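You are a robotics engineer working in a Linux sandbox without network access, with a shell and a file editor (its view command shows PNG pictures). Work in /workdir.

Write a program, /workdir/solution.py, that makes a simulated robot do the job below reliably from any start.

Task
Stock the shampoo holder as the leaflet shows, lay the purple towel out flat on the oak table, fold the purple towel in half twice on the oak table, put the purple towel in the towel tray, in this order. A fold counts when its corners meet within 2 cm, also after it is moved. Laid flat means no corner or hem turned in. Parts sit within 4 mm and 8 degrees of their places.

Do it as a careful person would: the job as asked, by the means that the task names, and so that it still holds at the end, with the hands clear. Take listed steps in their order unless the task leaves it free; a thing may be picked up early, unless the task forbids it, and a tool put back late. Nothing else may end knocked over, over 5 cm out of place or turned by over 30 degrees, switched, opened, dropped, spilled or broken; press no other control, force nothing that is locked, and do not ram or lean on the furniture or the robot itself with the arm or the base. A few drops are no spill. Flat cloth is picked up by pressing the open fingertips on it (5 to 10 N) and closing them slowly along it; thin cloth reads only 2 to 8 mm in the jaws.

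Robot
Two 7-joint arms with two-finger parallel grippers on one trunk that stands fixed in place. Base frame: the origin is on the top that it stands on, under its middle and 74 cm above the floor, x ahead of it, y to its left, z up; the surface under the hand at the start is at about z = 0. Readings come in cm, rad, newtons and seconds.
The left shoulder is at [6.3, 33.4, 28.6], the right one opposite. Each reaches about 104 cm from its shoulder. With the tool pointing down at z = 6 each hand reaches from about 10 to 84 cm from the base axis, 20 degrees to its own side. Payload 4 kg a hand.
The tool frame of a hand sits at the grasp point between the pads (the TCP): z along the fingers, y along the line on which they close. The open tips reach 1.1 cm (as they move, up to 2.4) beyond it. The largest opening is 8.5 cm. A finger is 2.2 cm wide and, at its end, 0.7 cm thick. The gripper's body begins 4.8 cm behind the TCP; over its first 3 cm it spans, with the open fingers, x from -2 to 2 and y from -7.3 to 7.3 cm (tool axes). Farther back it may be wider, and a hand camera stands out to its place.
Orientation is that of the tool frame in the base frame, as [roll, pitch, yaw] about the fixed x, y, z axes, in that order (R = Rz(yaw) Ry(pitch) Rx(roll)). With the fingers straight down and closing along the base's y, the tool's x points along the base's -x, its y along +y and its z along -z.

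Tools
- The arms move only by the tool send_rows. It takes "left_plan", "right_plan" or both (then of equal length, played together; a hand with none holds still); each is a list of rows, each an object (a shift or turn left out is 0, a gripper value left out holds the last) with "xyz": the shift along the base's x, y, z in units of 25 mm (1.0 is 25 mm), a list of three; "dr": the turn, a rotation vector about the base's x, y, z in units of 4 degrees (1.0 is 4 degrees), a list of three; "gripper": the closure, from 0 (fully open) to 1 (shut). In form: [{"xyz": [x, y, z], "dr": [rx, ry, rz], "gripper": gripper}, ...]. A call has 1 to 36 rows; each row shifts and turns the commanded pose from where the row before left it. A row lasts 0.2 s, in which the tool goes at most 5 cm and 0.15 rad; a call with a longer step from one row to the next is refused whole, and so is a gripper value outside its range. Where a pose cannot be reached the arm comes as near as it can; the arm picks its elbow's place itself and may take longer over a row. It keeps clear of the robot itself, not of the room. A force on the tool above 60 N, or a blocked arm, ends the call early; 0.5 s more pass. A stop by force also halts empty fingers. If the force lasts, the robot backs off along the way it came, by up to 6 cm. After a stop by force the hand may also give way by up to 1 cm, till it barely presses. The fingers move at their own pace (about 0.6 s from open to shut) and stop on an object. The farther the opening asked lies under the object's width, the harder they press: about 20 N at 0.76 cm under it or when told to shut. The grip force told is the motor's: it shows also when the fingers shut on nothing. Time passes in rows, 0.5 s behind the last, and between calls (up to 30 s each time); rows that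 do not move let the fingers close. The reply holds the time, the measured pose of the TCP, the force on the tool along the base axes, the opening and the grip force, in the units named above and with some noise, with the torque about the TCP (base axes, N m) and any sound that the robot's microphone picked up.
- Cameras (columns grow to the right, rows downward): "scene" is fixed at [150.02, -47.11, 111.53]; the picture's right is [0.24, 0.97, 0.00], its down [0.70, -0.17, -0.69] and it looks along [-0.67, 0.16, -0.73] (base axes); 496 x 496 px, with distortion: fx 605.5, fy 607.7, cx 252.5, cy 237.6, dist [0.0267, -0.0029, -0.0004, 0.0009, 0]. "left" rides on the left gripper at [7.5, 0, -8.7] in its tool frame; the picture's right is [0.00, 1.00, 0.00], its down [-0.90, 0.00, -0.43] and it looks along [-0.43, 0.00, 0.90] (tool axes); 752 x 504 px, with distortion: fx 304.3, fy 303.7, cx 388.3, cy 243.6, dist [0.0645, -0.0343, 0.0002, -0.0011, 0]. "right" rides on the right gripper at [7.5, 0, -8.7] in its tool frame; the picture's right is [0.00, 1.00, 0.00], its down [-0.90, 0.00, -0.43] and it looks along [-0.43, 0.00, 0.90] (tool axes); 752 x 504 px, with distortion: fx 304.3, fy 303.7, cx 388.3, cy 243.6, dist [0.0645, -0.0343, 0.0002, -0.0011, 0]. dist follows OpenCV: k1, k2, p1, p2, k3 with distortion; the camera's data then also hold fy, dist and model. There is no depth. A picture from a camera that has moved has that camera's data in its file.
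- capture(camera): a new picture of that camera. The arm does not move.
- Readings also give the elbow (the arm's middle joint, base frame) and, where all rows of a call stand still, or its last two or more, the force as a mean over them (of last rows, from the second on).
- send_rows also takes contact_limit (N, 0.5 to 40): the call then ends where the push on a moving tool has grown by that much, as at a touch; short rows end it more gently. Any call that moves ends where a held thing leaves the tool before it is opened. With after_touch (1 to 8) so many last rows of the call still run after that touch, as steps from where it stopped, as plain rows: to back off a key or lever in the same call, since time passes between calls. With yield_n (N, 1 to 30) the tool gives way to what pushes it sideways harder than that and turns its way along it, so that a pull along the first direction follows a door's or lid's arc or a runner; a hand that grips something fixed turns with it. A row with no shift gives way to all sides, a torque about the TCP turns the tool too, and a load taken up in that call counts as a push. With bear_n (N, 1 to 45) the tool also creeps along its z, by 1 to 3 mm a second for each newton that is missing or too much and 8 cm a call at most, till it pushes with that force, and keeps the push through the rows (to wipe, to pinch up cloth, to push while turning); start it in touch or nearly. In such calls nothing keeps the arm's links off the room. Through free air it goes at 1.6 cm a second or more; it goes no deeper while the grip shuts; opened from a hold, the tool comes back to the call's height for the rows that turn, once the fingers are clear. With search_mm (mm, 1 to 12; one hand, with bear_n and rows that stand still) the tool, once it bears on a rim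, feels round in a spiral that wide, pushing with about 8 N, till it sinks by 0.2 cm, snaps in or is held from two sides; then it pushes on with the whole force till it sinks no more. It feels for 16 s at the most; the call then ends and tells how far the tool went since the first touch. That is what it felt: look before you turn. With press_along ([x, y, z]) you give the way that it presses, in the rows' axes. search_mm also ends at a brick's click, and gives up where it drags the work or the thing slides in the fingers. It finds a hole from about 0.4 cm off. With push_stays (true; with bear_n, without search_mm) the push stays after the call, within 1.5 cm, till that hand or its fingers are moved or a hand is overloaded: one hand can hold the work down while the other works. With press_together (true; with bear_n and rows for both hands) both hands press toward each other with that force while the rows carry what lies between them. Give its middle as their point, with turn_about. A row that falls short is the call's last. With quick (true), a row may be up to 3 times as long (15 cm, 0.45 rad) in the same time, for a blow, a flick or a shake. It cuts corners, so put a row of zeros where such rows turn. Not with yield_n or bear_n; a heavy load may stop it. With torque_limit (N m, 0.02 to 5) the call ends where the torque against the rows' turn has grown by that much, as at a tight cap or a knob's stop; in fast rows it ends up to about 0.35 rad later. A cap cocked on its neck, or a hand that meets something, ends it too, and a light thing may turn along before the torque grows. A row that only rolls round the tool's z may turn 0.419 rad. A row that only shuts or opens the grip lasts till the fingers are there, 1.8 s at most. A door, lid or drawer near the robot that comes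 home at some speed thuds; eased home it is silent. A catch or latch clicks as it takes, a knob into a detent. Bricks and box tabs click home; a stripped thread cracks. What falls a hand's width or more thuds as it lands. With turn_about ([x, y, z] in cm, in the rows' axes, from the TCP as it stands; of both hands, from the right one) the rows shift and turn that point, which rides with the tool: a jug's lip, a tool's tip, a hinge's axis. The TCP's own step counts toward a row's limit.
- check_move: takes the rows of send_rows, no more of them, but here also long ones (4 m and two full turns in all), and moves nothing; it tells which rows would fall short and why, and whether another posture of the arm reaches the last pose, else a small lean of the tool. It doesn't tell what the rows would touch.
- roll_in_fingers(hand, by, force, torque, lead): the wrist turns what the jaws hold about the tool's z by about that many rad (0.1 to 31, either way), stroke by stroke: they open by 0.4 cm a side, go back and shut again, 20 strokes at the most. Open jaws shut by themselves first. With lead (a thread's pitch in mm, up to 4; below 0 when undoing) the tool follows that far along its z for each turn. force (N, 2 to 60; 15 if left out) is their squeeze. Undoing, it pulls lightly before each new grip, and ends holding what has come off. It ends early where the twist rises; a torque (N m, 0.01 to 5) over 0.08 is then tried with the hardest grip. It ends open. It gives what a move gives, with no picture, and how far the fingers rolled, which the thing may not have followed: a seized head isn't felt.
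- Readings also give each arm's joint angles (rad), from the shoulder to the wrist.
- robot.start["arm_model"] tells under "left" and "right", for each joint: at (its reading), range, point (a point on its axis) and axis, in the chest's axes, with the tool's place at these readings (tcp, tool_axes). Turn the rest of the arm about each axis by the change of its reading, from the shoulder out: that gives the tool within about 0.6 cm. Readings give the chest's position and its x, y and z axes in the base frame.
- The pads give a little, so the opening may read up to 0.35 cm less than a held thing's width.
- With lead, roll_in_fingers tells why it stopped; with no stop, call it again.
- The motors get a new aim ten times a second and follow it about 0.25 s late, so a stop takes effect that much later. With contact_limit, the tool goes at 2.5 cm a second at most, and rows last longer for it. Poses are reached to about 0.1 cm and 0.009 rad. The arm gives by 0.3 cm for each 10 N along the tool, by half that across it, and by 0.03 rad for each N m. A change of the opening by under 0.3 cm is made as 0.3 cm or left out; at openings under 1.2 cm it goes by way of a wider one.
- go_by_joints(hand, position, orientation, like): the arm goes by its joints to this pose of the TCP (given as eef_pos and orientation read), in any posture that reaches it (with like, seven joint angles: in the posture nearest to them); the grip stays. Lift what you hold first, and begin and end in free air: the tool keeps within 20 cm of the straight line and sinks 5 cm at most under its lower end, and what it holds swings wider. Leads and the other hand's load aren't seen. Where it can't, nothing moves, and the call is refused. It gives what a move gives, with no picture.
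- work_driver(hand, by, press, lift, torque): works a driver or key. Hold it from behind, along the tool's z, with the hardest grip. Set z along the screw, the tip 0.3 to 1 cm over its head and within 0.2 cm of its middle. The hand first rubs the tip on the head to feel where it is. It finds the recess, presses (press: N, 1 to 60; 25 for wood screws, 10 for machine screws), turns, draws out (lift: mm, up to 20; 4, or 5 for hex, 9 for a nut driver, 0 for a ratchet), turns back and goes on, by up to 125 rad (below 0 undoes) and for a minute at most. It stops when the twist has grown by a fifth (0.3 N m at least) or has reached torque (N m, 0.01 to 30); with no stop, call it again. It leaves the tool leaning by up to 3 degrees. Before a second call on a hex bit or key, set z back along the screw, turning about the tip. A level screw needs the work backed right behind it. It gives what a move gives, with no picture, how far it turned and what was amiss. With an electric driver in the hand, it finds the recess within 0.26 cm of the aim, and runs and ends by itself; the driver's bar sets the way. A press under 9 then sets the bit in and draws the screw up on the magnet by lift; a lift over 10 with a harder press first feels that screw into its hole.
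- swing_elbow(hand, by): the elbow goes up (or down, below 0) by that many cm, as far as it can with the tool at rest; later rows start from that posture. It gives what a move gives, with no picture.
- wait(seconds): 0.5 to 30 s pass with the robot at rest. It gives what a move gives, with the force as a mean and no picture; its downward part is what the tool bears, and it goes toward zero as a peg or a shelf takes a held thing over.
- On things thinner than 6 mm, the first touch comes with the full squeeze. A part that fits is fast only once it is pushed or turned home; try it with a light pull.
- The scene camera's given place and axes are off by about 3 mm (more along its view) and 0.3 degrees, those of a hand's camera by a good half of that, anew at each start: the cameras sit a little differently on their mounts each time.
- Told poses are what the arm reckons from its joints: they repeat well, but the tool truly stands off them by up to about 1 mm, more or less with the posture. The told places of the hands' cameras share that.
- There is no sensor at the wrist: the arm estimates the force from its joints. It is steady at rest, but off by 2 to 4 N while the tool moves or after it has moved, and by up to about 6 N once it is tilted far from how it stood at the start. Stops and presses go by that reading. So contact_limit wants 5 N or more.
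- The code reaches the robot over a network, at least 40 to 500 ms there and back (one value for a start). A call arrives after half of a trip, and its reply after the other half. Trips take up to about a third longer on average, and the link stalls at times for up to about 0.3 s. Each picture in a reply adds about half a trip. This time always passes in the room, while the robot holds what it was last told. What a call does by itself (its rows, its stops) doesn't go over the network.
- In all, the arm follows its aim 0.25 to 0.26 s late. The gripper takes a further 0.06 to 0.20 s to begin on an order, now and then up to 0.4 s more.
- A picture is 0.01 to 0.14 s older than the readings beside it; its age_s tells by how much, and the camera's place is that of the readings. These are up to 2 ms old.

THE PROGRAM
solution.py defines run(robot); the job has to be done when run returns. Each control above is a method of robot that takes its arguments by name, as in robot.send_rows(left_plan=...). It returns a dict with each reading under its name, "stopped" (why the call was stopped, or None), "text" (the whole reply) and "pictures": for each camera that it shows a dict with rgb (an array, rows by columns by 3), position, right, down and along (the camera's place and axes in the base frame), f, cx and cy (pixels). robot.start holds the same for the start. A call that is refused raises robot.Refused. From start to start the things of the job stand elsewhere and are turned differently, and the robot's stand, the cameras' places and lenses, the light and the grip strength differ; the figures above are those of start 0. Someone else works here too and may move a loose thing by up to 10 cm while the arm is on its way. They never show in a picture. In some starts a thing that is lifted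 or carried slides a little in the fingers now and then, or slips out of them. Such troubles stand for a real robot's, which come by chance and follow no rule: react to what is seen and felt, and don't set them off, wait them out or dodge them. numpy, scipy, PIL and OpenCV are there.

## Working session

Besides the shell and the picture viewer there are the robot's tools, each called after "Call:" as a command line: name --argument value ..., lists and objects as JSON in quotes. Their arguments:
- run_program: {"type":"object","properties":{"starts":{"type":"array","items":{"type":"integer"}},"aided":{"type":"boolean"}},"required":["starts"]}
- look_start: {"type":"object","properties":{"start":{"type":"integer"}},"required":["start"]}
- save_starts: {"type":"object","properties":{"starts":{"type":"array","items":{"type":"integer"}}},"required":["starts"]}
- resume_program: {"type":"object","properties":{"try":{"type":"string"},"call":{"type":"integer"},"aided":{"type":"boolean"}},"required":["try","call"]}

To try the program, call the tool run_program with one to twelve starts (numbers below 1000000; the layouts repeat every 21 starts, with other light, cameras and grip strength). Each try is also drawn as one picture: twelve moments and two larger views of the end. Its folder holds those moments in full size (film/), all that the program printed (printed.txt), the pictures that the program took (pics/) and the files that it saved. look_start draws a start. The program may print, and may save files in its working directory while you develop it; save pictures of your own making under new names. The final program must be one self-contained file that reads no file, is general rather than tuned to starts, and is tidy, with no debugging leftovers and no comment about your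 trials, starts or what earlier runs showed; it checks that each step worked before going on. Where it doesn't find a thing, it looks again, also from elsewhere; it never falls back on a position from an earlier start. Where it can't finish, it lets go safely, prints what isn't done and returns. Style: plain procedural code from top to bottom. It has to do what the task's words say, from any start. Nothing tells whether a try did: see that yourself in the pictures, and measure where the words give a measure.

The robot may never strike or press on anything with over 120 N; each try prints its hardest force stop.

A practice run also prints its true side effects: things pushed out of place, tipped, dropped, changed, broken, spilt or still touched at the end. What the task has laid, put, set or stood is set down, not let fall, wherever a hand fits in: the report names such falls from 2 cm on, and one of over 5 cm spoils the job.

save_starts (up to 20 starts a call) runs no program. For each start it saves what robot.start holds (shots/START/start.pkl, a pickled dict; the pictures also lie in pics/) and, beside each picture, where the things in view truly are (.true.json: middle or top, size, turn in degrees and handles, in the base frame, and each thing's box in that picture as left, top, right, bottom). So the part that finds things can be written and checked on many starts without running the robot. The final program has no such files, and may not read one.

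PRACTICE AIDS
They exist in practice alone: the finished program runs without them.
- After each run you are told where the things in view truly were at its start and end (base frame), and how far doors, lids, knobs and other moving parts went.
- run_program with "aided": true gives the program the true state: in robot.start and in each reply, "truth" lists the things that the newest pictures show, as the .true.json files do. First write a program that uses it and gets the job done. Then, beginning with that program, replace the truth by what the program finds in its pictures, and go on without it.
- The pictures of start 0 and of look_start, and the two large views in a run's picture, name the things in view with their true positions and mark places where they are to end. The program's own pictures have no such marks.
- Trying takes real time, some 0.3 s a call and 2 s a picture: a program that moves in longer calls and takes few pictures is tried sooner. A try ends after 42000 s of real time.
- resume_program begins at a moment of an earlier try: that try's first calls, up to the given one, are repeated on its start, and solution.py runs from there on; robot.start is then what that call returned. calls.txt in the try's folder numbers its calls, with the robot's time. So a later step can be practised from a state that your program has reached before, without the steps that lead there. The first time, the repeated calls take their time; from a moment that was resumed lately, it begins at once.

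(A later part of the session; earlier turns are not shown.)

```bash
cd /workdir; cat src/e_fold.py
```

```text
# ---------------------------------------------------------------- folding it and putting it away

RUMPLED, FLAT, HALVED, QUARTERED, IN_TRAY = range(5)
FOLDED = np.array([22.0, 13.2])
GOOD_GAP, FAIR_GAP = 1.5, 1.75
# Where a folded-over edge is laid, from its goal along the towel's ways, since the cloth rolls on when it is let go:
# for the first fold at the open end and at the other end, and for the second fold. Then the steps that this should leave.
OFFSETS = np.array([(0.9, -2.75), (0.9, -3.55), (-4.95, 0.35)])
STAGGER = np.array([(0.7, 0.0), (-1.1, 0.3), (-1.15, 0.05)])
# The fingertips' way down into the tray, from its middle along the towel's ways; the towel that hangs from them.
LAY = np.array([(-1, -1.9, 22), (0, -1.7, 15), (10, 1.3, 9), (14, 2.7, 6.5), (16, 3.4, 6), (15, 3.1, 4.6)])
HANGING = np.array([(0, 0, 2.4, drop, radius) for drop, radius in ((3, 6.0), (7, 6.5), (11, 5.5))])
# For a deep and a light stroke: the height of the fingertips, and how far each layer goes along with them, along each way.
STROKE_HEIGHTS = (1.5, 2.1)
FOLLOW = np.array([[(0, 0), (0.35, 0.35), (0.5, 0.5), (0.7, 0.7)], [(0, 0), (0.1, 0.1), (0.15, 0.35), (0.75, 0.75)]])


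def offsets_for(ways):
    """The offsets for folding toward this corner of the towel's place, as corrected so far."""
    axis = direction(world['spread'][2])
    return state.setdefault(('offsets', ways[0] @ axis > 0, ways[1] @ normal(axis) > 0), OFFSETS.copy())


def fold_options(edge, inward, goal, style, apex, rise):
    """The two ways round in which a hand can take an edge and bring it over to a point in an arc."""
    start, angles = held_point(edge, inward, style), np.linspace(0, np.pi, 9)[1:]
    shares = (1 - np.cos(angles)) / 4 + angles / (2 * np.pi)
    tips = start + shares[:, None] * (at_height(goal, rise) - start) + apex * np.sin(angles)[:, None] * UP
    return [((edge, inward, heading, style), tips, [heading] * len(tips), 0.0)
            for heading in bearing(inward) + np.array([1, -1]) * np.pi / 2]


def plan_first_fold(corners):
    """Brings one long edge over onto the other, with a hand at each end; also gives the ways to the open end and side."""
    plans = []
    for first, second, third, fourth in (corners, np.roll(corners, 2, 0)):
        along, onto = unit(second - first), unit(third - fourth)
        ends = ((first + INSET * along, fourth + INSET * onto), (second - INSET * along, third - INSET * onto))
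        after, way = min((min(plan_second_fold(*pair, normal(onto))[0], 100), way) for pair, way in (((fourth, third), 1), ((third, fourth), -1)))
        ways = np.array([way * onto, normal(onto)])
        offsets = (offsets_for(ways)[:2] @ ways)[::-way]
        cost, grips, routes = plan_hands({hand: fold_options(edge, normal(along), goal + offset, NIP, 9.0, 1.15)
                                          for hand, (edge, goal), offset in zip(hands_for(first, second), ends, offsets)})
        plans.append((cost + 0.5 * after, grips, routes, ways))
    return cheapest(plans)


def plan_second_fold(corner, goal, side):
    """Brings one end over onto the other, given their open corners, such that the result can be carried to the tray."""
    ways = np.array([unit(goal - corner), side])
    edge, onto = np.array([corner, goal + offsets_for(ways)[2] @ ways]) - 5.6 * side
    cost, grips, routes = cheapest(plan_hands({hand: fold_options(edge, ways[0], onto, WIDE_NIP, 15.0, 2.1)}) for hand in HANDS)
    return cost + min(plan_carry(goal, ways)[0], 200), grips, routes


def plan_carry(corner, ways):
    """Pinches a ridge beside the open corner, so that all layers are held there, and trails the towel along the tray."""
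    edge, tray, plans = corner - 3.2 * ways[1], world['tray'], []
    start = held_point(edge, -ways[0], RIDGE)[:2]
    for along in (direction(tray[2] + np.pi / 2), direction(tray[2] - np.pi / 2)):
        swing = bearing(along) - bearing(ways[0])
        laid = ways @ turned(swing * UP)[:2, :2].T
        tips = [at_height(start + shift @ ways, z) for *shift, z in ((-1, 0, 5), (-5, -1.5, 13), (-8, -2.5, 22))]
        tips += [at_height(tray[:2] + shift @ laid, z) for *shift, z in LAY]
        options = [((edge, -ways[0], heading, RIDGE), tips, [heading] * 3 + [heading + swing] * len(LAY), 0.0)
                   for heading in bearing(ways[0]) + np.array([1, -1]) * np.pi / 2]
        cost, grips, routes = cheapest(plan_hands({hand: options}) for hand in HANDS)
        plans.append((cost + min(plan_tug(tray[:2] + (1.0, 0.5) @ laid, along)[0], 100), grips, routes, laid))
    return cheapest(plans)


def plan_tug(edge, inward):
    """Draws the folded end back along the tray, which pulls the ridge out of all layers."""
    start = held_point(edge, inward, TUG)[:2]
    tips = [at_height(start - shift * inward, 1.3) for shift in (1.0, (start - world['tray'][:2]) @ inward + 9.2)]
    options = [((edge, inward, heading, TUG), tips, [heading] * 2, 0.0) for heading in bearing(inward) + np.array([1, -1]) * np.pi / 2]
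    return cheapest(plan_hands({hand: options}) for hand in HANDS)


def make_fold(grips, routes, width):
    """Lifts an edge, checks that no layer of it stays behind, and lays it over."""
    take_towel(grips, routes)
    carry_towel({hand: poses[1:3] for hand, poses in routes.items()})
    for hand, (edge, inward, _, _) in grips.items():
        strip = edge + np.array([across * inward + along * normal(inward) for across in (0.7, 1.2, 1.7) for along in (-1, 0, 1)])
        purple, seen = sample(look(hand), 'purple', at_height(strip, 0.4))
        log('   left behind', r1((purple * seen).mean(), 2), r1(seen.mean(), 2), opening(hand), tt())
        if (purple * seen).mean() > 0.5:
            carry_towel({hand: [poses[1], (poses[0][0] + 0.8 * UP, poses[0][1])] for hand, poses in routes.items()})
            release_towel(list(grips), width)
            raise Trouble('a layer was left behind')
    carry_towel({hand: poses[3:] for hand, poses in routes.items()})
    release_towel(list(grips), width)


def fold_once(outline):
    cost, grips, routes, state['ways'] = plan_first_fold(flat_corners(outline))
    log('plan F1', r1(cost))
    make_fold(grips, routes, 5.5)


def fold_again(outline):
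    ways = state['ways']
    cost, grips, routes = plan_second_fold(corner_of(outline, ways * [[-1], [1]]), corner_of(outline, ways), ways[1])
    log('plan F2', r1(cost))
    make_fold(grips, routes, 6.5)
    note_towel(world['towel'] + np.r_[TOWEL[0] / 4 * ways[0], 0], FOLDED)


def folds_meet(outline, fresh):
    """Whether the corners meet on the table. How fresh folds have come out corrects the offsets for the next ones."""
    corners, doubt = measure_corners(corner_of(outline, state['ways']), state['ways'])
    if fresh:
        lowest, second, third, top = corners
        steps = [second - lowest, (top - third) * (1, -1), (top[0] - second[0], corners[2:, 1].max() - corners[:2, 1].max())]
        offsets = offsets_for(state['ways'])
        offsets[:] = np.clip(offsets - 0.5 * np.clip(steps - STAGGER, -1.6, 1.6), OFFSETS - 1.5, OFFSETS + 1.5)
        log('offsets', r1(offsets - OFFSETS, 2))
    return widest_gap(corners) + doubt <= FAIR_GAP


def unfold(outline):
    """Takes the top layer alone by its corner and trails the towel out, to begin anew."""
    tip = (1.0, 0, corner_of(outline, state['ways']), -state['ways'])
    log('UNFOLD')
    lay_by_one(*cheapest(plan_drag(tip, outline, hand, way, PEEL) for hand in HANDS for way in (1, -1))[1:])


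def locate_tray():
    """Notes where the tray stands now, looking the whole table over if it is not near to where it was."""
    for _ in range(3):
        view = look_over(world['tray'], world['tray'][2])
        place, quality = fit_place([view], 'thing', world['tray'], at_height(rectangle(TRAY), 2.2), 3.0, 0.6)
        log('tray', r1(world['tray'], 2), r1(place, 2), r1(quality, 2), tr('towel tray'))
        if quality > 0.8:
            return note('tray', place)
        find_tray(tour(0.15))


def carry_to_tray(outline):
    """Lays the towel along the tray with its open end over the rim, where the ridge can fall open without folding in."""
    cost, grips, routes, ways = plan_carry(corner_of(outline, state['ways']), state['ways'])
    log('plan carry', r1(cost), r1(ways, 2))
    take_towel(grips, routes)
    (hand, poses), = routes.items()
    carry_towel({hand: poses[1:4]}, 1.5)
    travel(hand, poses[4], load=HANGING, ignore=['towel'], step=2.5)
    carry_towel({hand: poses[5:8]}, 1.2)
    carry_towel({hand: poses[8:]}, 0.6)
    release_towel([hand], OPEN)
    state['ways'] = ways
    note_towel(np.r_[world['tray'][:2] + 7 * ways[0], bearing(ways[0])], FOLDED)


def along_tray():
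    """The tray's long axis, pointing toward the towel's open end."""
    along = direction(world['tray'][2] + np.pi / 2)
    return along * np.sign(along @ state['ways'][0])


def overhangs(outline):
    return ((outline - world['tray'][:2]) @ along_tray()).max() > TRAY[1] / 2 - 0.8


def tug_into_tray(outline):
    along = along_tray()
    cost, grips, routes = plan_tug(rim_point(outline, world['towel'][:2], -along), along)
    log('plan tug', r1(cost))
    take_towel(grips, routes)
    carry_towel({hand: poses[1:] for hand, poses in routes.items()}, 0.8)
    release_towel(list(grips), 6.0)
    note_towel(np.r_[world['tray'][:2], bearing(along)], FOLDED)


def stroke(corner, ways, shift, height):
    """Slides the upper layers of the towel in the tray along its ways, with two fingertips and the hand as upright as it can be."""
    width, start = 5.0, corner - (6.0, 6.0) @ ways
    tips = np.array([at_height(start + share * shift @ ways, z) for share, z in ((0, 8), (0, height), (1, height), (1, 8))])
    rotations = (turned((bearing(ways[1]) + np.array([[1], [-1]]) * np.pi / 2) * UP)[:, None] @ LEANED).reshape(-1, 3, 3)
    positions = at_tip(tips[:, None], rotations, width)
    leaning = np.tile(length(LEANS) + 30 * LEANS[:, 1] ** 2, 2)
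    gaps = np.array([room(hand, (positions, rotations), width).min(0) for hand in HANDS])
    side, best = np.unravel_index(np.argmin(0.3 * tightness(gaps) + leaning), gaps.shape)
    hand, poses = HANDS[side], [(position, rotations[best]) for position in positions[:, best]]
    log('STROKE', r1(shift), height, hand, r1(LEANS[best % len(LEANS)]), r1(gaps[side, best]), r1(ways, 3), tt())
    if gaps[side, best] < -0.3:
        raise Trouble('the towel cannot be reached where it lies')
    park(other(hand))
    travel(hand, poses[0], width)
    if not move({hand: poses[1:]}, 0.6):
        move({hand: [(pose(hand)[0] + 5 * UP, poses[0][1])]})
        raise Trouble('the hand met something')
    log('   stroked', tt())


def settle_in_tray(outline):
    """Strokes the layers till their corners meet well; tells whether the towel then lies in the tray as it should."""
    shifts = np.stack(np.meshgrid(*[np.arange(-8, 9) * 0.35] * 4), -1).reshape(-1, 2, 2)
    locate_tray()
    for spare in range(5, -1, -1):
        if stage_of(outline, IN_TRAY) != IN_TRAY or within(world['tray'], TRAY, outline).min() < -0.6:
            return False
        ways = own_ways(state['ways'])
        corner = corner_of(outline, ways)
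        corners, doubt = measure_corners(corner, ways)
        gap, gaps = widest_gap(corners) + doubt, widest_gap(corners + (shifts[:, :, None] * FOLLOW).sum(1)) + doubt
        best = np.argmin(np.maximum(gaps, 1.1) + 0.08 * length(shifts).sum(1))
        if gap <= GOOD_GAP or not spare or gaps[best] > min(gap - 0.15, 2.2):
            return gap <= FAIR_GAP
        for shift, height in zip(shifts[best], STROKE_HEIGHTS):
            if shift.any():
                stroke(corner, ways, shift, height)
        outline = observe_towel(1.9)


def folded_size(outline):
    """The length along two lines near the sides, and the width along two lines near the ends."""
    place, size = box_of(outline)
    sizes = []
    for way, offset in ((direction(place[2]), size[1] / 2 - 2.5), (normal(direction(place[2])), size[0] / 2 - 2.5)):
        origins = [place[:2] + side * offset * normal(way) for side in (1, -1)]
        sizes.append([length(rim_point(outline, origin, way) - rim_point(outline, origin, -way)) for origin in origins])
    return np.array(sizes)


def stage_of(outline, before):
    """How far the towel has come, from its outline and the stage at which it last was."""
    sizes = folded_size(outline)
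    log('sizes', r1(sizes, 2), r1(area(outline) / box_of(outline)[1].prod(), 3), 'tray', r1(within(world['tray'], TRAY, outline).min(), 2))
    if before >= QUARTERED and within(world['tray'], TRAY, world['towel']) > 0 and (abs(box_of(outline)[1] - FOLDED) < (6.0, 4.0)).all():
        return IN_TRAY
    if before >= HALVED and (abs(sizes.T - FOLDED) < (2.5, 2.0)).all():
        return QUARTERED
    if before in (FLAT, HALVED) and (abs(sizes.T - (TOWEL[0], FOLDED[1])) < (2.5, 1.5)).all():
        return HALVED
    return RUMPLED if flat_corners(outline) is None else FLAT


def put_towel_away():
    """Lays the towel flat, folds it twice and puts it in the tray, going by what each look shows."""
    choose_spread()
    stage, rounds, state['lays'], state['shares'] = RUMPLED, 0, [], []
    for _ in range(160):
        try:
            outline = observe_towel((0.4, 0.9, 1.4, 1.9, 1.9)[stage])
            before, stage = stage, stage_of(outline, stage)
            log('STAGE', stage)
            rounds = rounds + 1 if stage == before else 1
            if stage >= HALVED:
                state.update(ways=own_ways(state['ways']), lays=[world['towel'][None, :2]] * 3, shares=[])
            if stage == RUMPLED or rounds > 6:
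                stage = RUMPLED
                open_further(outline)
            elif stage == FLAT:
                fold_once(outline)
            elif stage == HALVED:
                fold_again(outline)
            elif stage == QUARTERED and folds_meet(outline, before == HALVED):
                locate_tray()
                carry_to_tray(outline)
            elif stage == IN_TRAY and overhangs(outline) and rounds < 4:
                tug_into_tray(outline)
            elif stage == IN_TRAY and settle_in_tray(outline):
                return
            else:
                stage = RUMPLED
                unfold(outline)
        except Trouble as trouble:
            log('TROUBLE', trouble)
            with suppress(Trouble):
                set_towel_down()
            draw_back()
    raise Trouble('the towel would not go as planned')
```

```bash
cd /workdir; cat src/d_towel.py
```

```text
# ---------------------------------------------------------------- seeing the towel

TOWEL = np.array([43.5, 26.0])
STEP = 0.2


def footprint(views, around, height):
    """The outline of the largest purple patch, anticlockwise in even steps, and its points at which no view sees on."""
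    fine = 0.15
    cells = around[:2] + np.stack(np.meshgrid(*[np.arange(-48, 48, fine)] * 2), -1)
    purple, known = np.zeros((2, *cells.shape[:2]))
    for view in views[::-1]:
        values, seen = sample(view, 'purple', at_height(cells, height))
        purple, known = np.where(seen > 0, values, purple), np.maximum(known, seen)
    mask = cv2.morphologyEx((purple > 0.5).astype(np.uint8), cv2.MORPH_OPEN, np.ones((3, 3)))
    mask = cv2.morphologyEx(mask, cv2.MORPH_CLOSE, cv2.getStructuringElement(cv2.MORPH_ELLIPSE, (9, 9)))
    contours = cv2.findContours(mask, cv2.RETR_EXTERNAL, cv2.CHAIN_APPROX_NONE)[0]
    if max(map(cv2.contourArea, contours), default=0) * fine ** 2 < 15:
        return None, None
    columns, rows = max(contours, key=cv2.contourArea)[::-1, 0].T
    hidden = ndimage.minimum_filter(known, 7, mode='constant')[rows, columns] == 0
    points = ndimage.gaussian_filter1d(cells[rows, columns], 1.5, axis=0, mode='wrap')
    points = np.vstack([points, points[:1]])
    run = np.r_[0, np.cumsum(length(np.diff(points, axis=0)))]
    outline = np.stack([np.interp(np.arange(0, run[-1], STEP), run, axis) for axis in points.T], -1)
    return outline, cells[rows, columns][hidden]


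def box_of(outline):
    """The place, with x along the long side, and the size of the smallest rectangle round an outline."""
    centre, size, angle = cv2.minAreaRect(outline.astype(np.float32))
    return np.r_[centre, np.radians(angle) + (size[0] < size[1]) * np.pi / 2], np.sort(size)[::-1]


def area(outline):
    return cv2.contourArea(outline.astype(np.float32))


def note_towel(place, size):
    world['towel'] = np.array(place, float)
    blocks['towel'] = [(*place, *np.maximum(size / 2 - 2, 0), 2.0, 3.0)]


def spot_towel(views):
    """Notes roughly where the towel lies, from views of the whole table."""
    patches, count = ndimage.label((from_above(views, 'purple', 1.5)[0] > 0.7) & (within(world['table'], TABLE) > 0))
    if count == 0:
        raise Trouble('the towel was not found')
    note_towel(*box_of(GRID[patches == 1 + np.argmax(np.bincount(patches.ravel())[1:])]))


def observe_towel(height=0.4):
    """Looks at the towel from above till its whole outline is seen, and returns that."""
    views, target = [], world['towel']
    for _ in range(7):
        views.append(without(look_over(target, world['towel'][2] + np.pi / 2), ['leaflet'] + list(PARTS)))
        outline, hidden = footprint(views, world['towel'], height)
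        if outline is None:
            spot_towel(tour(0.15))
            views, target = [], world['towel']
        elif len(hidden) > 3 and len(views) < 4:
            target = hidden[random.integers(len(hidden))]
        else:
            note_towel(*box_of(outline))
            log('towel', r1(world['towel'], 2), r1(box_of(outline)[1], 2), 'area', r1(area(outline) / TOWEL.prod(), 3), len(views), tt())
            return outline
    raise Trouble('the towel was not found')


def find_tips(outline):
    """The outline's convex tips, each as (likeness to a true corner, index, point, directions of its two edges)."""
    index, legs = np.arange(len(outline)), []
    for steps in (np.arange(3, 21), -np.arange(3, 21)):
        points = outline[(index[:, None] + steps) % len(outline)]
        middle = points.mean(1)
        along = unit(points[:, 9:].mean(1) - points[:, :9].mean(1))
        legs.append((middle, along, ((points - middle[:, None]) * normal(along)[:, None]).sum(-1).std(1)))
    (first, ahead, rough), (second, behind, uneven) = legs
    angles = bearing(behind) - bearing(ahead)
    angles %= 2 * np.pi
    crossing = first + ahead * (((second - first) * normal(behind)).sum(-1) / np.minimum(-np.sin(angles), -0.2))[:, None]
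    blunt = length(crossing - outline)
    flaws = ((angles - np.pi / 2) / 0.35) ** 2 + (rough ** 2 + uneven ** 2) / 0.15 ** 2 + (blunt / 0.7) ** 2
    flaws[angles > 2.6] = np.inf
    best = index[(flaws == ndimage.minimum_filter1d(flaws, 31, mode='wrap')) & np.isfinite(flaws)]
    return [(1 / (1 + flaws[i] / 2), i, crossing[i] if blunt[i] < 0.8 else outline[i], (ahead[i], behind[i])) for i in best]


def flat_corners(outline):
    """The four corners, anticlockwise and beginning with a long edge, if the towel lies flat; else None."""
    tips = sorted(find_tips(outline), key=lambda tip: -tip[0])[:4]
    if len(tips) < 4 or tips[-1][0] < 0.5 or area(outline) < 0.96 * TOWEL.prod():
        return None
    corners = np.array([tip[2] for tip in sorted(tips, key=lambda tip: tip[1])])
    corners = np.roll(corners, int(length(corners[1] - corners[0]) < length(corners[2] - corners[1])), 0)
    sides = length(np.roll(corners, -1, 0) - corners).reshape(2, 2)
    skew = length(corners[2] - corners[0]) - length(corners[3] - corners[1])
    log('flat?', r1(sides, 2), r1(skew, 2), r1([tip[0] for tip in tips], 2))
    return corners if (abs(sides - TOWEL) < (1.5, 1.0)).all() and abs(skew) < 2.0 else None


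def rim_point(outline, origin, way):
    """Where a line from inside leaves the outline."""
    offsets = outline - origin
    near = (abs(offsets @ normal(way)) < 1.0) & (offsets @ way > 0)
    return origin + way * (np.median(offsets[near] @ way) if near.any() else 0.0)


# ---------------------------------------------------------------- handling cloth

# Ways to take an edge: the opening, the finger that stays (1 inner, -1 outer) and how far inside the edge it stands,
# the height that the lower finger aims for, how much higher the inner finger is, the most roll spent on that, the
# closing per row, the least reading of a good grip, the roll at letting go, the height of the edge, and the cost of a tilt.
NIP = dict(width=4.0, stays=1, pin=3.5, depth=-0.1, step=0.19, roll=0.08, pace=1.0, least=0.1, ending=0.0, top=0.4, tilt=8)
WIDE_NIP = dict(width=6.0, stays=1, pin=5.2, depth=-0.2, step=0.7, roll=0.3, pace=0.6, least=0.6, ending=-0.6, top=0.4, tilt=50)
RIDGE = dict(width=8.0, stays=-1, pin=1.3, depth=1.1, step=0.0, roll=0.0, pace=0.5, least=1.5, ending=0.0, top=1.6, tilt=30)
TUG = dict(width=5.5, stays=1, pin=4.8, depth=-0.15, step=1.3, roll=0.3, pace=0.6, least=0.7, ending=0.3, top=1.5, tilt=15)
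PEEL = dict(width=5.0, stays=1, pin=4.5, depth=1.6, step=0.0, roll=0.0, pace=1.0, least=0.1, ending=0.0, top=1.6, tilt=8)
INSET = 1.8
LEANS = np.array([(tilt, roll) for tilt in np.arange(-5, 6) * 0.2 for roll in np.arange(-4, 5) * 0.2])
LEANED = np.array([tool(0.0, *lean) for lean in LEANS])


def at_tip(tips, rotations, width=0.8):
    """Where the TCP is when the lowest part of the fingertips is at these points."""
    across = rotations[..., 0]
    rise = at_height(across * np.clip(across[..., 2:] / 0.4, -1, 1), abs(across[..., 2]))
    return tips + 1.1 * rise + (width / 2 + 0.7) * abs(rotations[..., 2:, 1]) * UP - fingertip(width) * rotations[..., 2]


def room(hand, path, width):
    return np.minimum(slack(hand, *path), clearance(hand, path, width, ignore=['towel'], alone=True))


def tightness(gap):
    """What it costs to have little room; it rises steeply where there is none."""
    return 0.5 * np.maximum(3 - gap, 0) + 10 * np.maximum(0.5 - gap, 0)


def held_point(edge, inward, style):
    """Where the shut fingertips are after taking an edge."""
    in_tray = within(world['tray'], TRAY, edge) > 0
    return at_height(edge + (style['pin'] - 0.3 * style['stays']) * inward, 0.4 + 0.5 * in_tray)


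def lean_along(hand, grip, tips, headings):
    """Poses that take the fingertips from a grip through points, leaning as little as reach and room allow; their cost."""
    edge, inward, heading, style = grip
    rotations = turned(np.r_[heading, headings][:, None] * UP)[:, None] @ LEANED
    tips = np.vstack([held_point(edge, inward, style), tips])
    positions = at_tip(tips[:, None], rotations)
    costs = tightness(room(hand, (positions, rotations), 4.0)) + length(LEANS)
    opened = at_tip(tips[0] - at_height(inward, 0.0) * style['stays'] * (style['width'] / 2 - 0.3), rotations[0], style['width'])
    side = np.sign(inward @ normal(direction(heading)))
    costs[0] += tightness(room(hand, (opened, rotations[0]), style['width'])) + style['tilt'] * LEANS[:, 0] ** 2
    costs[0] += 1000 * (abs(LEANS[:, 1] - side * style['roll']) > 0.11)
    costs[-1] += 4 * LEANS[:, 0] ** 2 + 30 * (LEANS[:, 1] - side * style['ending']) ** 2
    changes = length(LEANS[:, None] - LEANS)
    _, wrists, _, _, twists = posture(hand, positions, rotations)
    spins, turns = bearing(wrists - SHOULDER[hand]) + twists, abs(wrap(np.diff(np.r_[heading, headings])))
    total, origins = costs[0], []
    for k, distance in enumerate(length(np.diff(tips, axis=0))):
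        long_way_round = (abs(spins[k + 1] - spins[k, :, None]) > np.pi) & (turns[k] < 1.5)
        options = total[:, None] + 30 * changes ** 2 / (distance + 1) + 50 * long_way_round
        origins.append(options.argmin(0))
        total = options.min(0) + costs[k + 1]
    chosen = [total.argmin()]
    for origin in origins[::-1]:
        chosen.insert(0, origin[chosen[0]])
    return [(positions[k, s], rotations[k, s]) for k, s in enumerate(chosen)], total.min()


def plan_hands(options):
    """The cheapest of the options for each hand, as (cost, grips, routes); the cost is infinite if it does not work.

    An option is (grip, fingertip points, headings, own cost), and a grip is (edge point, inward way, heading, style)."""
    choices = [[(hand, grip, *lean_along(hand, grip, tips, headings), extra) for grip, tips, headings, extra in own]
               for hand, own in options.items()]
    combinations = sorted(itertools.product(*choices), key=lambda picks: sum(pick[3] + pick[4] for pick in picks))
    for picks in combinations[:4]:
        routes = {hand: poses for hand, _, poses, _, _ in picks}
        paths = through(routes, 2.5)
        gaps = [room(hand, paths[hand], 1.0).min() for hand in paths]
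        gaps += [room(hand, routes[hand][0], grip[3]['width']) for hand, grip, *_ in picks]
        if len(paths) == 2:
            gaps.append(arms_apart(*[spheres(hand, *paths[hand], 3.0) for hand in paths]).min() - 3)
        if min(gaps) > -0.3:
            return sum(pick[3] + pick[4] for pick in picks), {pick[0]: pick[1] for pick in picks}, routes
    return np.inf, None, None


def cheapest(plans):
    return min(plans, key=lambda plan: plan[0], default=(np.inf, None, None))


def pinch(hand, grip, rotation):
    """Takes an edge: one fingertip presses on the cloth and stays, the other slides in along the table."""
    edge, inward, heading, style = grip
    width = style['width']
    floor = held_point(edge, inward, style)[2] - 0.4
    upright_jaws = tool(heading, np.arctan2(-rotation[2, 0], -rotation[2, 2]))

    def fingers(gap, height):
        roll, gap = min(style['step'] / (gap + 0.7), style['roll']), max(gap, 0.6)
        rotation = turned(-roll * at_height(normal(inward), 0.0)) @ upright_jaws
        middle = edge + inward * (style['pin'] - style['stays'] * gap / 2 * np.cos(roll))
        return at_tip(at_height(middle, floor + height), rotation, gap), rotation

    travel(hand, fingers(width, 7.0), width)
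    steps = np.arange(-2.0, 2.0, 0.05)
    purple, seen = sample(look(hand), 'purple', at_height(edge + steps[:, None] * inward, floor + style['top']))
    shift = steps[np.argmax(np.cumsum((0.5 - purple) * seen))]
    log('pinch', hand, r1(edge), r1(inward, 2), 'tilt', r1(np.arcsin(rotation[2, 0]), 2), 'shift', r1(shift, 2), r1(seen.mean(), 2))
    if seen.all():
        if abs(shift) > 1.8:
            raise Trouble('the towel is not where it was')
        edge = edge + shift * inward
    depth = style['depth']
    move({hand: [fingers(width, 5.0)]})
    if not move({hand: [fingers(width, depth + 1.4)]}, 0.5, contact_limit=12):
        depth += max(pose(hand)[0][2] - fingers(width, depth)[0][2] - 0.3, 0)
    gaps = np.r_[[width] * 4, np.linspace(width, 0, int(width / style['pace']) + 2)[1:], 0, 0, 0]
    heights = depth + np.r_[0.7, 0.3, np.zeros(len(gaps) - 3), 0.8]
    done = play({hand: [np.array(part) for part in zip(*map(fingers, gaps, heights))]}, gaps)
    log('   shut', done, r1(depth, 2), opening(hand), r1(force(hand)))
    if not done or opening(hand) < style['least']:
        raise Trouble('the towel is not in the fingers')


def take_towel(grips, routes):
    if grips is None:
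        raise Trouble('the towel cannot be reached where it lies')
    for hand in HANDS:
        if hand not in grips or contorted(hand):
            park(hand)
    for hand in sorted(grips, key=lambda hand: length(pose(hand)[0][:2] - world['towel'][:2])):
        pinch(hand, grips[hand], routes[hand][0][1])


def carry_towel(routes, step=2.0):
    if not move(routes, step) or min(opening(hand) for hand in routes) < 0.1:
        raise Trouble('the towel slipped')


def release_towel(hands, width):
    log('   laid', [opening(hand) for hand in hands], tt())
    paths = {}
    for hand in hands:
        position, rotation = pose(hand)
        rise = (width - 1) / 2 * abs(rotation[2, 1]) * UP
        away = unit(UP - rotation[:, 2])
        steps = np.array([0.4 * rise, 0.8 * rise, rise, rise] + [rise + gone * away for gone in (1.5, 4, 7, 10)])
        paths[hand] = position + steps, np.repeat(rotation[None], len(steps), 0)
    play(paths, np.r_[0.4 * width, 0.7 * width, [width] * 6])


def set_towel_down():
    """After a mishap: lowers whatever the hands may still hold till it touches, and lets go."""
    hands = [hand for hand in HANDS if opening(hand) < 2.2]
    holding = [hand for hand in hands if opening(hand) > 0.1]
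    for hand in hands:
        if hand not in holding:
            set_opening([hand], 3.0)
    for hand in holding:
        position, rotation = pose(hand)
        spots = position[:2] + np.linspace(0, 1, 6)[:, None] * (world['spread'][:2] - position[:2])
        lows = [leaned(hand, at_height(spot, 7.0), tool(heading_of(rotation))) for spot in spots]
        low = max(lows, key=lambda low: min(room(hand, low, 5.0), clearance(hand, low, 5.0, ignore=['towel']), 3.0))
        if position[2] > 8:
            travel(hand, low, ignore=['towel'], step=2.0)
        world['towel'][:2] = pose(hand)[0][:2]
        release_towel([hand], 5.0)


# ---------------------------------------------------------------- laying the towel out

def hands_for(first, second):
    """Which hand takes which of two points, so that the arms do not cross."""
    middle = (first + second) / 2
    return HANDS if (first - second) @ normal(unit(middle)) > 0 else HANDS[::-1]


def choose_spread():
    """A place for the flat towel that is clear of everything, with both long edges within reach of both hands."""
    rim = polygon_outline(at_height(rectangle(TOWEL), 0.0), 3.0)(None)[0]
    rim = np.vstack([rim, at_height(rectangle(TOWEL), 0.0), 0.5 * rim])
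    boxes = stand_boxes() + [box for name in blocks if name != 'towel' for box in blocks[name]]
    tilts = np.arange(-4, 5) * 0.2
    jaws = np.array([tool(flip, tilt) for flip in (0, np.pi) for tilt in tilts])

    def cost(place):
        points = placed(place, rim)
        margin = min(box_distance(points, boxes).min(), within(world['table'], TABLE, points).min() + 1)
        if margin < 0:
            return 1000 - margin
        corners = placed(place, rectangle(TOWEL - (2 * INSET, 4.0)))
        rotations = turned(place[2] * UP) @ jaws
        edges = []
        for ends in (corners[:2], corners[2:]):
            total, arms = 0.0, []
            for hand, end in zip(hands_for(*ends), ends):
                positions = at_tip(at_height(end, 0.4), rotations)
                costs = tightness(room(hand, (positions, rotations), 5.0) - 1) + 8 * np.tile(tilts, 2) ** 2
                total += costs.min()
                arms.append(spheres(hand, positions[costs.argmin()], rotations[costs.argmin()], 5.0))
            edges.append(total + tightness(arms_apart(*arms) - 6))
        return 2 * tightness(margin - 1.5) + min(edges) + 0.5 * max(edges)

    table = world['table']
    places = [np.r_[placed(table, random.uniform(-0.5, 0.5, 2) * (np.array(TABLE) - TOWEL[1])), random.uniform(0, np.pi)]
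              for _ in range(1500)]
    ranked = sorted((cost(place), *place) for place in places)
    for scatter in (4.0, 2.5, 1.5, 1.0):
        places = np.repeat(np.array(ranked[:12])[:, 1:], 10, 0) + random.normal(0, scatter, (120, 3)) * (1, 1, 0.04)
        ranked = sorted(ranked[:12] + [(cost(place), *place) for place in places])
    log('spread', r1(ranked[0], 2))
    world['spread'] = np.array(ranked[0][1:])


def corner_grips(tip, toward, style):
    """The two ways round in which a hand can take a corner by the edge that runs most nearly toward a point."""
    _, _, point, legs = tip
    along, beside = sorted(legs, key=lambda leg: -leg @ (toward - point))
    inward = normal(along) * np.sign(normal(along) @ beside)
    sharp = max(along @ beside, 0) / max(inward @ beside, 0.5)
    edge = point + along * (INSET + sharp * style['pin'] / 2)
    return [(edge, inward, bearing(along) + flip, style) for flip in (0, np.pi)]


def plan_lay(first, second, way):
    """Takes two corners and lays the towel down on its place, moving one way across it."""
    centre, pair = world['spread'][:2], np.array([first[2], second[2]])
    across = way * normal(direction(world['spread'][2]))
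    ends = placed(world['spread'], [(TOWEL[0] / 2 - INSET, 0), (INSET - TOWEL[0] / 2, 0)])
    hands = hands_for(*pair)
    ends = ends if hands_for(*ends) == hands else ends[::-1]
    span = min(length(pair[0] - pair[1]) - 2 * INSET, TOWEL[0] - 2 * INSET - 3)
    swing = wrap(bearing(ends[0] - ends[1]) - bearing(pair[0] - pair[1]))
    options = {}
    for hand, tip, partner, end, side in zip(hands, (first, second), pair[::-1], ends, (1, -1)):
        options[hand] = []
        for grip in corner_grips(tip, partner, NIP):
            heading = grip[2] + swing
            heading += wrap(2 * (world['spread'][2] - heading)) / 2
            start, line = centre - 15.5 * across, bearing(pair[0] - pair[1])
            tips = [at_height(held_point(*grip[:2], NIP), 8.0)]
            tips += [at_height(pair.mean(0) + share * (start - pair.mean(0)) + side * span / 2 * direction(line + share * swing), z)
                     for share, z in ((0.15, 24), (0.6, 29), (1.0, 29))]
            tips += [at_height(end + shift * across, z) for shift, z in ((-15.5, 29), (-12.3, 22.3), (-2.3, 12.6), (7.2, 3.6), (10.4, 0.9))]
            headings = grip[2] + (heading - grip[2]) * np.r_[0, 0.15, 0.6, np.ones(6)]
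            options[hand].append((grip, tips, headings, 0.0))
    return plan_hands(options)


def lay_by_two(grips, routes):
    """Hangs the towel by two corners, pulls the edge between them taut and lays it down."""
    take_towel(grips, routes)
    carry_towel({hand: poses[1:5] for hand, poses in routes.items()}, 2.5)
    outward = {hand: unit(at_height(routes[hand][5][0] - routes[other(hand)][5][0], 0.0)) for hand in HANDS}
    log('   hang', [r1(force(hand)) for hand in HANDS], tt())
    free = move({hand: [(routes[hand][5][0] + 0.8 * outward[hand], routes[hand][5][1])] for hand in HANDS}, 0.3, contact_limit=6)
    log('   taut', free, r1(length(pose('left')[0] - pose('right')[0])), [r1(force(hand)) for hand in HANDS], tt())
    lack = {hand: ((routes[hand][5][0] - pose(hand)[0]) @ outward[hand] + 0.4) * outward[hand] for hand in HANDS}
    carry_towel({hand: [(position - lack[hand], rotation) for position, rotation in routes[hand][5:]] for hand in HANDS})
    state['lays'].append(np.array([pose(hand)[0][:2] for hand in HANDS]))
    release_towel(HANDS, 5.5)
    note_towel(world['spread'], TOWEL)


def plan_drag(tip, outline, hand, way, style=NIP):
    """Lifts the towel by one tip till it hangs free, and trails it out along its place."""
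    along, middle = way * direction(world['spread'][2]), outline.mean(0)
    tips = [at_height(tip[2], 9.0), at_height((tip[2] + middle) / 2, 28.0), at_height(middle, 49.0)]
    tips += [at_height(world['spread'][:2] + shift * along, z) for shift, z in ((-21, 49), (-14, 37), (11, 10), (22, 1.1))]
    options = []
    for grip in [grip for leg in tip[3] for grip in corner_grips(tip, tip[2] + leg, style)]:
        heading = grip[2] + bearing(along) - bearing(-tip[3][0] - tip[3][1])
        options.append((grip, tips, [grip[2]] * 3 + [heading] * 4, 0.0))
    return plan_hands({hand: options})


def lay_by_one(grips, routes):
    take_towel(grips, routes)
    carry_towel({hand: poses[1:] for hand, poses in routes.items()}, 2.5)
    release_towel(list(grips), 5.5)
    note_towel(world['spread'], TOWEL)
    state['lays'] = []


def pair_worth(first, second, outline):
    """How much it promises to hang the towel by two tips: most for the ends of a long edge, then for any far apart."""
    gap, steps = length(first[2] - second[2]), abs(first[1] - second[1])
    straight = min(steps, len(outline) - steps) * STEP < 1.08 * gap
    if not TOWEL[1] + 4 < gap < TOWEL[0] + 2:
        return 0.0
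    corners = first[0] * second[0] * (1.3 if straight and gap > TOWEL[0] - 8 else 1.0)
    return corners + 0.15 * gap / TOWEL[0]


def open_further(outline):
    """One step toward a flat towel: by a long edge if one shows, else by the best tip.

    The longer its area has stayed the same, the more the choice is left to chance."""
    tips = find_tips(outline)
    log('tips', [(r1(tip[0], 2), r1(tip[2])) for tip in tips])
    share = area(outline) / TOWEL.prod()
    state['shares'] = [before for before in state['shares'] if abs(before - share) < 0.07] + [share]
    doubt, pairs = min(0.1 * (len(state['shares']) - 1), 0.5), []
    for pair in itertools.combinations(tips, 2) if share > (0.4 if len(state['lays']) < 3 else 0.8) else ():
        repeats = sum(all(length(held - tip[2]).min() < 7 for tip in pair) for held in state['lays'][-2:]) - (share > 0.8)
        pairs.append((pair_worth(*pair, outline) * random.lognormal(0, doubt) * 0.4 ** max(repeats, 0), pair))
    pairs = sorted((pair for pair in pairs if pair[0] > 0.1), key=lambda pair: -pair[0])[:4]
    plan = cheapest((cost - 25 * worth, grips, routes) for worth, pair in pairs
                    for cost, grips, routes in (plan_lay(*pair, way) for way in (1, -1)))
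    log('pairs', [(r1(worth, 2), r1(pair[0][2]), r1(pair[1][2])) for worth, pair in pairs], r1(plan[0]))
    if plan[1] and random.random() > doubt - 0.2:
        return lay_by_two(*plan[1:])
    tips = sorted(((tip[0] * random.lognormal(0, doubt), tip) for tip in tips), key=lambda tip: -tip[0])
    for some in (tips[:2], tips[2:]):
        plan = cheapest((cost - 40 * worth, grips, routes) for worth, tip in some for hand in HANDS
                        for cost, grips, routes in (plan_drag(tip, outline, hand, way) for way in (1, -1)))
        log('drag', r1(plan[0]))
        if plan[1]:
            return lay_by_one(*plan[1:])
    raise Trouble('no part of the towel is within reach')
```

```bash
cd /workdir; cat src/d_view.py src/e_main.py src/z_dev.py
```

```text
# ---------------------------------------------------------------- measuring how the corners meet
# A folded towel's "ways" are the unit vectors toward its open end and its open side.

# Near an open corner each layer is a slab. It may be shifted, sloped, skewed and bent by usual amounts.
SLAB = np.array([(u, v, z) for z in (0.24, -0.24) for u, v in ((0, 0), (0, -2.2), (0, -9), (-9, -9), (-9, 0), (-2.2, 0))])
SLAB_EDGES = np.array([(0, 1, 7, 6), (1, 2, 8, 7), (0, 5, 11, 6), (5, 4, 10, 11)])
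SLAB_TERMS = np.c_[np.ones(12), -SLAB[:, :2] / 2.2, np.maximum(-SLAB[:, :2] / 2.2 - 1, 0)]
SLAB_CHANGES = np.array([amount * np.outer(SLAB_TERMS[:, term], np.eye(3)[axis]) for amount, term, axis in
                         ((1.2, 0, 0), (1.2, 0, 1), (0.35, 0, 2), (0.3, 1, 2), (0.3, 2, 2), (0.1, 1, 1), (0.1, 2, 0),
                          (0.15, 3, 2), (0.15, 4, 2))])
# For the four layers, from the lowest up: the usual shift of each in those amounts, and how firmly it is expected.
# The outer layers, which go round the second fold, end short of the inner ones; the lowest layer lies nearly flat.
LAYERS = 4
USUAL = np.pad([(0.3, 0.15, -2.6), (0.9, 0.1, -0.9), (0.95, 0.25, 0.6), (0.0, 0.1, 2.6)], ((0, 0), (0, 6)))
FIRMNESS = [(1, 1, 5, 10, 10, 0.3, 0.3, 10, 10)] + [(1.5, 1.5, 1, 1, 1, 0.3, 0.3, 1, 1)] * 2 + [(0.7, 0.7, 1, 1, 1, 0.3, 0.3, 1, 1)]
PATCH = 62
AIMS = np.array([tool(heading, tilt, roll) for heading in HEADINGS for tilt in np.arange(-1.0, 0.7, 0.2) for roll in (-0.4, 0, 0.4)])
LENS = np.array([(0, 1, 0), (-0.9, 0, -0.43), (-0.43, 0, 0.9)])


def own_ways(ways):
    """The towel's axes as last seen, pointing like the given ones."""
    axes = direction(world['towel'][2] + np.arange(4) * np.pi / 2)
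    return axes[np.argmax(ways @ axes.T, 1)]


def corner_of(outline, ways):
    """Where the rim lines that face these two ways meet."""
    centre, reach = world['towel'][:2], ((outline - world['towel'][:2]) @ ways.T).max(0)
    rims = [rim_point(outline, centre + (reach[1 - k] - 4) * ways[1 - k], ways[k]) for k in (0, 1)]
    return centre + ((rims - centre) * ways).sum(1) @ ways


def look_from(eye, target):
    """A view of a point from a given place, by whichever hand gets there."""
    x, y, z = (((target - eye) @ AIMS) @ LENS.T).T
    rotations = AIMS[(abs(x) < 0.8 * z) & (y > -0.5 * z) & (y < 0)]
    positions, scores = eye - rotations @ CAMERA, []
    for hand in HANDS:
        gap = np.minimum(slack(hand, positions, rotations), clearance(hand, (positions, rotations), OPEN, alone=True) - 1.5)
        gap = np.minimum(gap, positions[:, 2] - 5)
        twist = abs(posture(hand, positions, rotations)[4] - posture(hand, *pose(hand))[4])
        effort = 0.5 * twist + rotations[:, 2, 2] + 0.05 * length(positions - pose(hand)[0])
        scores.append(np.where(gap > 0, 2 * np.minimum(gap, 1.5) - effort, -np.inf))
    if not np.isfinite(scores).any():
        raise Trouble('no viewpoint is within reach')
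    side, best = np.unravel_index(np.argmax(scores), np.shape(scores))
    park(HANDS[1 - side])
    travel(HANDS[side], (positions[best], rotations[best]), OPEN)
    log('   view', tt())
    return look(HANDS[side])


def corner_patch(view, origin, axes):
    """A view's square round the open corner, as maps (edges across rows, edges across columns, weight, cloth),
    and the matrix that projects into it from the corner's own axes."""
    view = dict(view, usable=view['usable'].copy())
    for x, y, yaw, half_x, half_y, _, top in blocks['tray']:
        if length(view['position'][:2] - (x, y)) < length(view['position'][:2] - origin[:2]) + 12 and length(origin[:2] - (x, y)) < 16:
            rim = placed(np.array([x, y, yaw]), rectangle((2 * half_x + 0.3, 2 * half_y + 0.3)))
            blank_out(view, np.vstack([at_height(rim, 0.0), at_height(rim, top + 0.1)]))
    centre = np.round(project(view, origin))
    rgb, usable, purple = [cv2.getRectSubPix(view[layer].astype(np.float32), (2 * PATCH + 1,) * 2, tuple(centre.tolist()))
                           for layer in ('rgb', 'usable', 'cloth')]
    weight = usable * np.clip((PATCH - 2 - np.hypot(*np.mgrid[-PATCH:PATCH + 1, -PATCH:PATCH + 1])) / 35, 0, 1)
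    maps = []
    for axis, line in enumerate(((11, 1), (1, 11))):
        step = length(np.diff(np.log(rgb + 6), axis=axis, append=0))
        step -= ndimage.median_filter(step, line)
        crest = step >= ndimage.maximum_filter1d(step, 3, axis=axis)
        maps.append(weight * crest * cv2.dilate(purple, np.ones((5, 5))) * np.tanh(np.maximum(step - 0.01, 0) / 0.08))
    cloth = np.minimum(usable * (2 * purple - 1), weight * (2 * purple - 1))
    probes = np.array(list(itertools.product((-4, -1, 2), (-4, -1, 2), (-2, 0, 2), (1,))), float)
    points = origin + probes[:, :3] @ axes
    depths = (points - view['position']) @ view['axes'][2:].T
    pixels = np.c_[project(view, points) - centre + PATCH, np.ones(len(points))]
    return np.array(maps + [weight, cloth], np.float32), np.linalg.lstsq(probes, pixels * depths, rcond=None)[0]


def slabs(guess):
    """A guess has a row of changes for each layer, then two rows for small shifts of the pictures."""
    return SLAB + np.tensordot(guess[:-2], SLAB_CHANGES, 1)


def draw_slabs(guess, matrices):
    """The slabs' faces, numbered, as each view would show them; the views lie one below the other."""
    points = slabs(guess).reshape(-1, 3) @ matrices[:, :3] + matrices[:, 3:]
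    pixels = points[..., :2] / points[..., 2:] + 0.7 * guess[-2:, :len(matrices)].T[:, None]
    pixels = np.round(16 * pixels).astype(np.int32).reshape(len(matrices), -1, len(SLAB), 2)
    images = np.zeros((len(matrices), 2 * PATCH + 1, 2 * PATCH + 1), np.uint8)
    for image, outlines, edges in zip(images, pixels, pixels[:, :, SLAB_EDGES].copy()):
        for layer in range(len(outlines)):
            for k, face in enumerate([*edges[layer], outlines[layer, :6]]):
                cv2.fillConvexPoly(image, face, 3 * layer + k // 2 + 1, shift=4)
    return np.concatenate(images)


def slab_judge(patches, bands):
    """A score for guesses: it gains by each seen edge that a drawn one lies near, and loses by drawn ones that are not seen."""
    *edges, weight, cloth = np.concatenate([maps for maps, _ in patches], 1)
    matrices = np.array([matrix for _, matrix in patches])
    kernels = [[np.ones(np.roll((band, 1), axis), np.uint8) for band in bands] for axis in (0, 1)]
    unseen = [np.maximum(weight - sum(cv2.dilate(edge, kernel) for kernel in own), 0) for edge, own in zip(edges, kernels)]
    crests = [(np.flatnonzero(edge), edge[edge > 0]) for edge in edges]

    def score(guess):
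        faces = draw_slabs(guess, matrices)
        total = 0.12 * np.vdot(cloth, faces > 0)
        for axis, (cells, strengths) in enumerate(crests):
            drawn = (faces != np.roll(faces, -1, axis)).view(np.uint8)
            total += sum(cv2.dilate(drawn, kernel).ravel()[cells] for kernel in kernels[axis]) @ strengths / 2
            total -= 0.25 * np.vdot(unseen[axis], drawn)
        return total / len(patches)
    return score


def oddness(guess):
    """What a guess loses by being unusual, and by layers that pass through each other."""
    overlap = np.maximum(0.45 - np.diff(slabs(guess)[:, 0, 2]), 0).sum()
    return np.vdot(FIRMNESS, (guess[:-2] - USUAL) ** 2) + (guess[-2:] ** 2).sum() + 100 * overlap


def anneal(guess, judge, heat, stride, steps=300):
    best, (rows, count) = judge(guess) - oddness(guess), guess.shape
    for step in range(steps):
        trial, (turn, row) = guess.copy(), divmod(step, rows - 1)
        trial[row + (row == rows - 2) * (turn % 2)] += (random.normal(0, stride, count) * np.exp(random.uniform(-3, 0))
                                                        * (random.random(count) < 0.35))
        value = judge(trial) - oddness(trial)
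        if value > best - heat * (1 - step / steps) * random.exponential():
            guess, best = trial, value
    return best, guess


def fit_slabs(patches):
    """The guess that fits best, and how much each of its layers adds to the score.

    Several guesses are annealed side by side, and take over single layers from each other."""
    loose, close = slab_judge(patches, (3, 7)), slab_judge(patches, (1, 3))
    pool, shifts = [], np.arange(len(SLAB_CHANGES)) < 2
    for _ in range(12):
        guess = np.pad(USUAL + random.normal(0, 0.6, USUAL.shape) * shifts, ((0, 2), (0, 0)))
        pool.append(anneal(anneal(guess, loose, 0.6, 1.5)[1], close, 0.3, 1.0))
    for turn in range(18 * LAYERS):
        index, layer = random.integers(len(pool)), turn % LAYERS
        guess, trials = pool[index][1], []
        for source, row in [pair for _, donor in pool for pair in enumerate(donor[:-2])]:
            if length(row[:2] - guess[layer, :2]) > 0.25:
                trials.append(guess.copy())
                trials[-1][layer] = row if source == layer else np.r_[row[:2], guess[layer, 2], row[3:]]
        guess = max(trials, key=lambda trial: loose(trial) - oddness(trial) + random.normal(0, 1.6), default=guess)
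        pool[index] = max(pool[index], anneal(guess, close, 0.3, 1.0), key=lambda fit: fit[0])
        pool.sort(key=lambda fit: -fit[0])
        if turn % 24 == 23:
            pool[-4:] = pool[:4]
    guess = max((anneal(guess, close, 0.1, 0.4, 600) for _, guess in pool[:3]), key=lambda fit: fit[0])[1]
    withdrawn = guess - 5 * np.eye(len(guess))[:LAYERS, :, None] * shifts
    return guess, close(guess) - np.array([close(trial) for trial in withdrawn])


def measure_corners(corner, ways):
    """Where the layers' corners lie along the towel's ways, from the lowest layer up, seen from above and from low angles;
    and how much wider than it seems their gap may be. A corner that does not show is taken to lie well behind the others."""
    in_tray = within(world['tray'], TRAY, corner) > 0
    origin, axes = at_height(corner - (1.2, 0.6) @ ways, 1.2 + 0.45 * in_tray), np.vstack([at_height(ways, 0.0), UP])
    patches, shots = [], []
    for azimuth, elevation in ((0.8, 1.55), (0.8, 1.05), (0.0, 0.5 + 0.15 * in_tray), (0.8, 0.55), (1.57, 0.45)):
        for rise in np.arange(0, 0.9, 0.2):
            with suppress(Trouble):
                eye = origin + 18.5 * (at_height(np.cos(elevation + rise) * direction(azimuth), np.sin(elevation + rise)) @ axes)
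                patches.append(corner_patch(look_from(eye, origin), origin, axes))
                shots.append(state['shots'])
                break
    guess, support = fit_slabs(patches) if len(patches) > 1 else (None, np.zeros(LAYERS))
    if support.max() < 14:
        raise Trouble("the towel's corners were not seen")
    corners = slabs(guess)[:, 0, :2]
    log_corners(origin, axes, shots, corners, support)
    corners[support < 14, 0] = np.minimum(corners[support < 14, 0], corners[:, 0].max() - 2.0)
    return corners, np.interp(support.min(), (14, 25), (0.3, 0.0))


def widest_gap(corners):
    return length(corners[..., None, :] - corners[..., None, :, :]).max((-1, -2))


# ---------------------------------------------------------------- the job

def run(robot):
    state.update(robot=robot, reading=robot.start, setbacks=0)
    steps = [(survey, 'finding the things'),
             (stock_holder, 'stocking the shampoo holder'),
             (put_towel_away, 'laying out the purple towel, folding it twice and putting it in the tray'),
             (stock_holder, 'checking that the holder is still stocked')]
    try:
        while steps:
            steps[0][0]()
            steps.pop(0)
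    except Trouble as trouble:
        print(f'Stopped, since {trouble}. Not done: ' + '; '.join(words for _, words in steps))
    draw_back()


# ---- development hooks
import builtins, pickle, time, traceback
_log = open('log.txt', 'a')
import collections
TRUTH = collections.defaultdict(lambda: collections.defaultdict(lambda: None))
def log(*a):
    builtins.print(f"[{state.get('reading', {}).get('clock', 0):.0f}]", *a, file=_log); _log.flush()
def r1(v, n=1): return np.round(np.array(v, float), n).tolist()
_call = call
def call(control, **arguments):
    r = _call(control, **arguments)
    state['calls'] = state.get('calls', 0) + 1
    for t in r.get('truth') or []: TRUTH[t['name']] = t
    if control != 'check_move':
        for l in r['text'].split('\n'):
            k = l.split(':')[0]
            if not (k in ('clock', 'chest position', 'chest axes', 'taken', 'stops so far', 'hardest press of base, trunk or arm so far') or k.split('_', 1)[-1] in ('eef_pos', 'orientation', 'force', 'torque', 'width', 'finger_force', 'joint angles', 'elbow', 'mean force') or 'joints allow' in k or control == 'capture'):
                log('   >', state['calls'], l[:200])
    return r
TN = {'shampoo bottle': 'small shampoo bottle', 'rinse bottle': 'small rinse bottle', 'tonic bottle': 'scalp tonic bottle', 'mask tub': 'small mask tub', 'scalp brush': 'scalp brush'}
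def tr(name):
    t = TRUTH.get(TN.get(name, name), {})
    return [t.get('centre')] + [(k, v) for k, v in t.items() if k not in ('name', 'centre', 'box', 'size', 'yaw')]
def true_seat(name):
    t = TRUTH.get('shampoo holder')
    return state.get('aided') and r1(placed(np.array([*t['centre'][:2], np.radians(t['yaw'])]), PARTS[name]['seat']), 2)
_digest = digest
def digest(camera, picture):
    v = _digest(camera, picture)
    state['shots'] = n = state.get('shots', 0) + 1
    keep = {k: picture[k] for k in picture if k != 'rgb'}
    pickle.dump(dict(keep, name=camera, png=cv2.imencode('.png', np.asarray(picture['rgb']))[1], truth={k: dict(v) for k, v in TRUTH.items()}, world=dict(world), blocks=dict(blocks), frames=dict(frames), stocked=set(stocked),
                     state={k: x for k, x in state.items() if k not in ('robot', 'reading')},
                     reading={k: x for k, x in state['reading'].items() if k not in ('pictures', 'truth')}), open(f'shot{n:03d}.pkl', 'wb'))
    log('   shot', n, camera, 'call', state.get('calls'))
    return v
def rel(hand, name):
    if not state.get('aided'): return None
    call('check_move', left_plan=[{}])
    P, R = pose(hand)
    return r1((np.array(TRUTH[TN[name]]['centre']) - P) @ R, 2), tr(name)
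import collections
def tt():
    if not state.get('aided'): return None
    call('check_move', left_plan=[{}])
    t = TRUTH['purple towel']; C = np.array(t['own_corners'])
    s = f"T {t['own_corners']} open {t['lies_open']} top {t['top_z']}"
    if t['lies_open'] < 0.56: s += ' gaps ' + ' '.join(f"{i}{j}:{length((C[i] - C[j])[:2]):.1f}" for i, j in ((0, 1), (3, 2), (0, 3), (1, 2), (0, 2), (1, 3)))
    return s
def log_corners(origin, axes, shots, corners, support):
    f = lambda x: ' '.join(f'{a:5.1f}' for a in x)
    s = f'EST {widest_gap(corners):.2f} u {f(corners[:, 0])} v {f(corners[:, 1])} support {support.min():.0f} shots {shots} all {r1(support, 0)}'
    C = None
    if state.get('aided'):
        tt(); C = (np.array(TRUTH['purple towel']['own_corners']) - origin) @ axes.T
        C = C[np.argsort(length(C[:, :2]))[:len(corners)]]; C = C[np.argsort(C[:, 2])]
        s += f'\n      TRU {widest_gap(C[:, :2]):.2f} u {f(C[:, 0])} v {f(C[:, 1])} z {f(C[:, 2] + origin[2])}'
    log('CORNERS', 'half' if len(corners) == 2 else 'tray' if origin[2] > 1.4 else 'table', '\n     ', s)
    pickle.dump(dict(origin=origin, axes=axes, shots=shots, est=corners, score=support.min(), true=C), open(f'corners{shots[-1]:03d}.pkl', 'wb'))


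_run = run
def run(robot):
    state['aided'] = bool(robot.start.get('truth'))
    for t in robot.start.get('truth') or []: TRUTH[t['name']] = t
    try: _run(robot); log('END', tt())
    except Exception: log(traceback.format_exc()); raise
```

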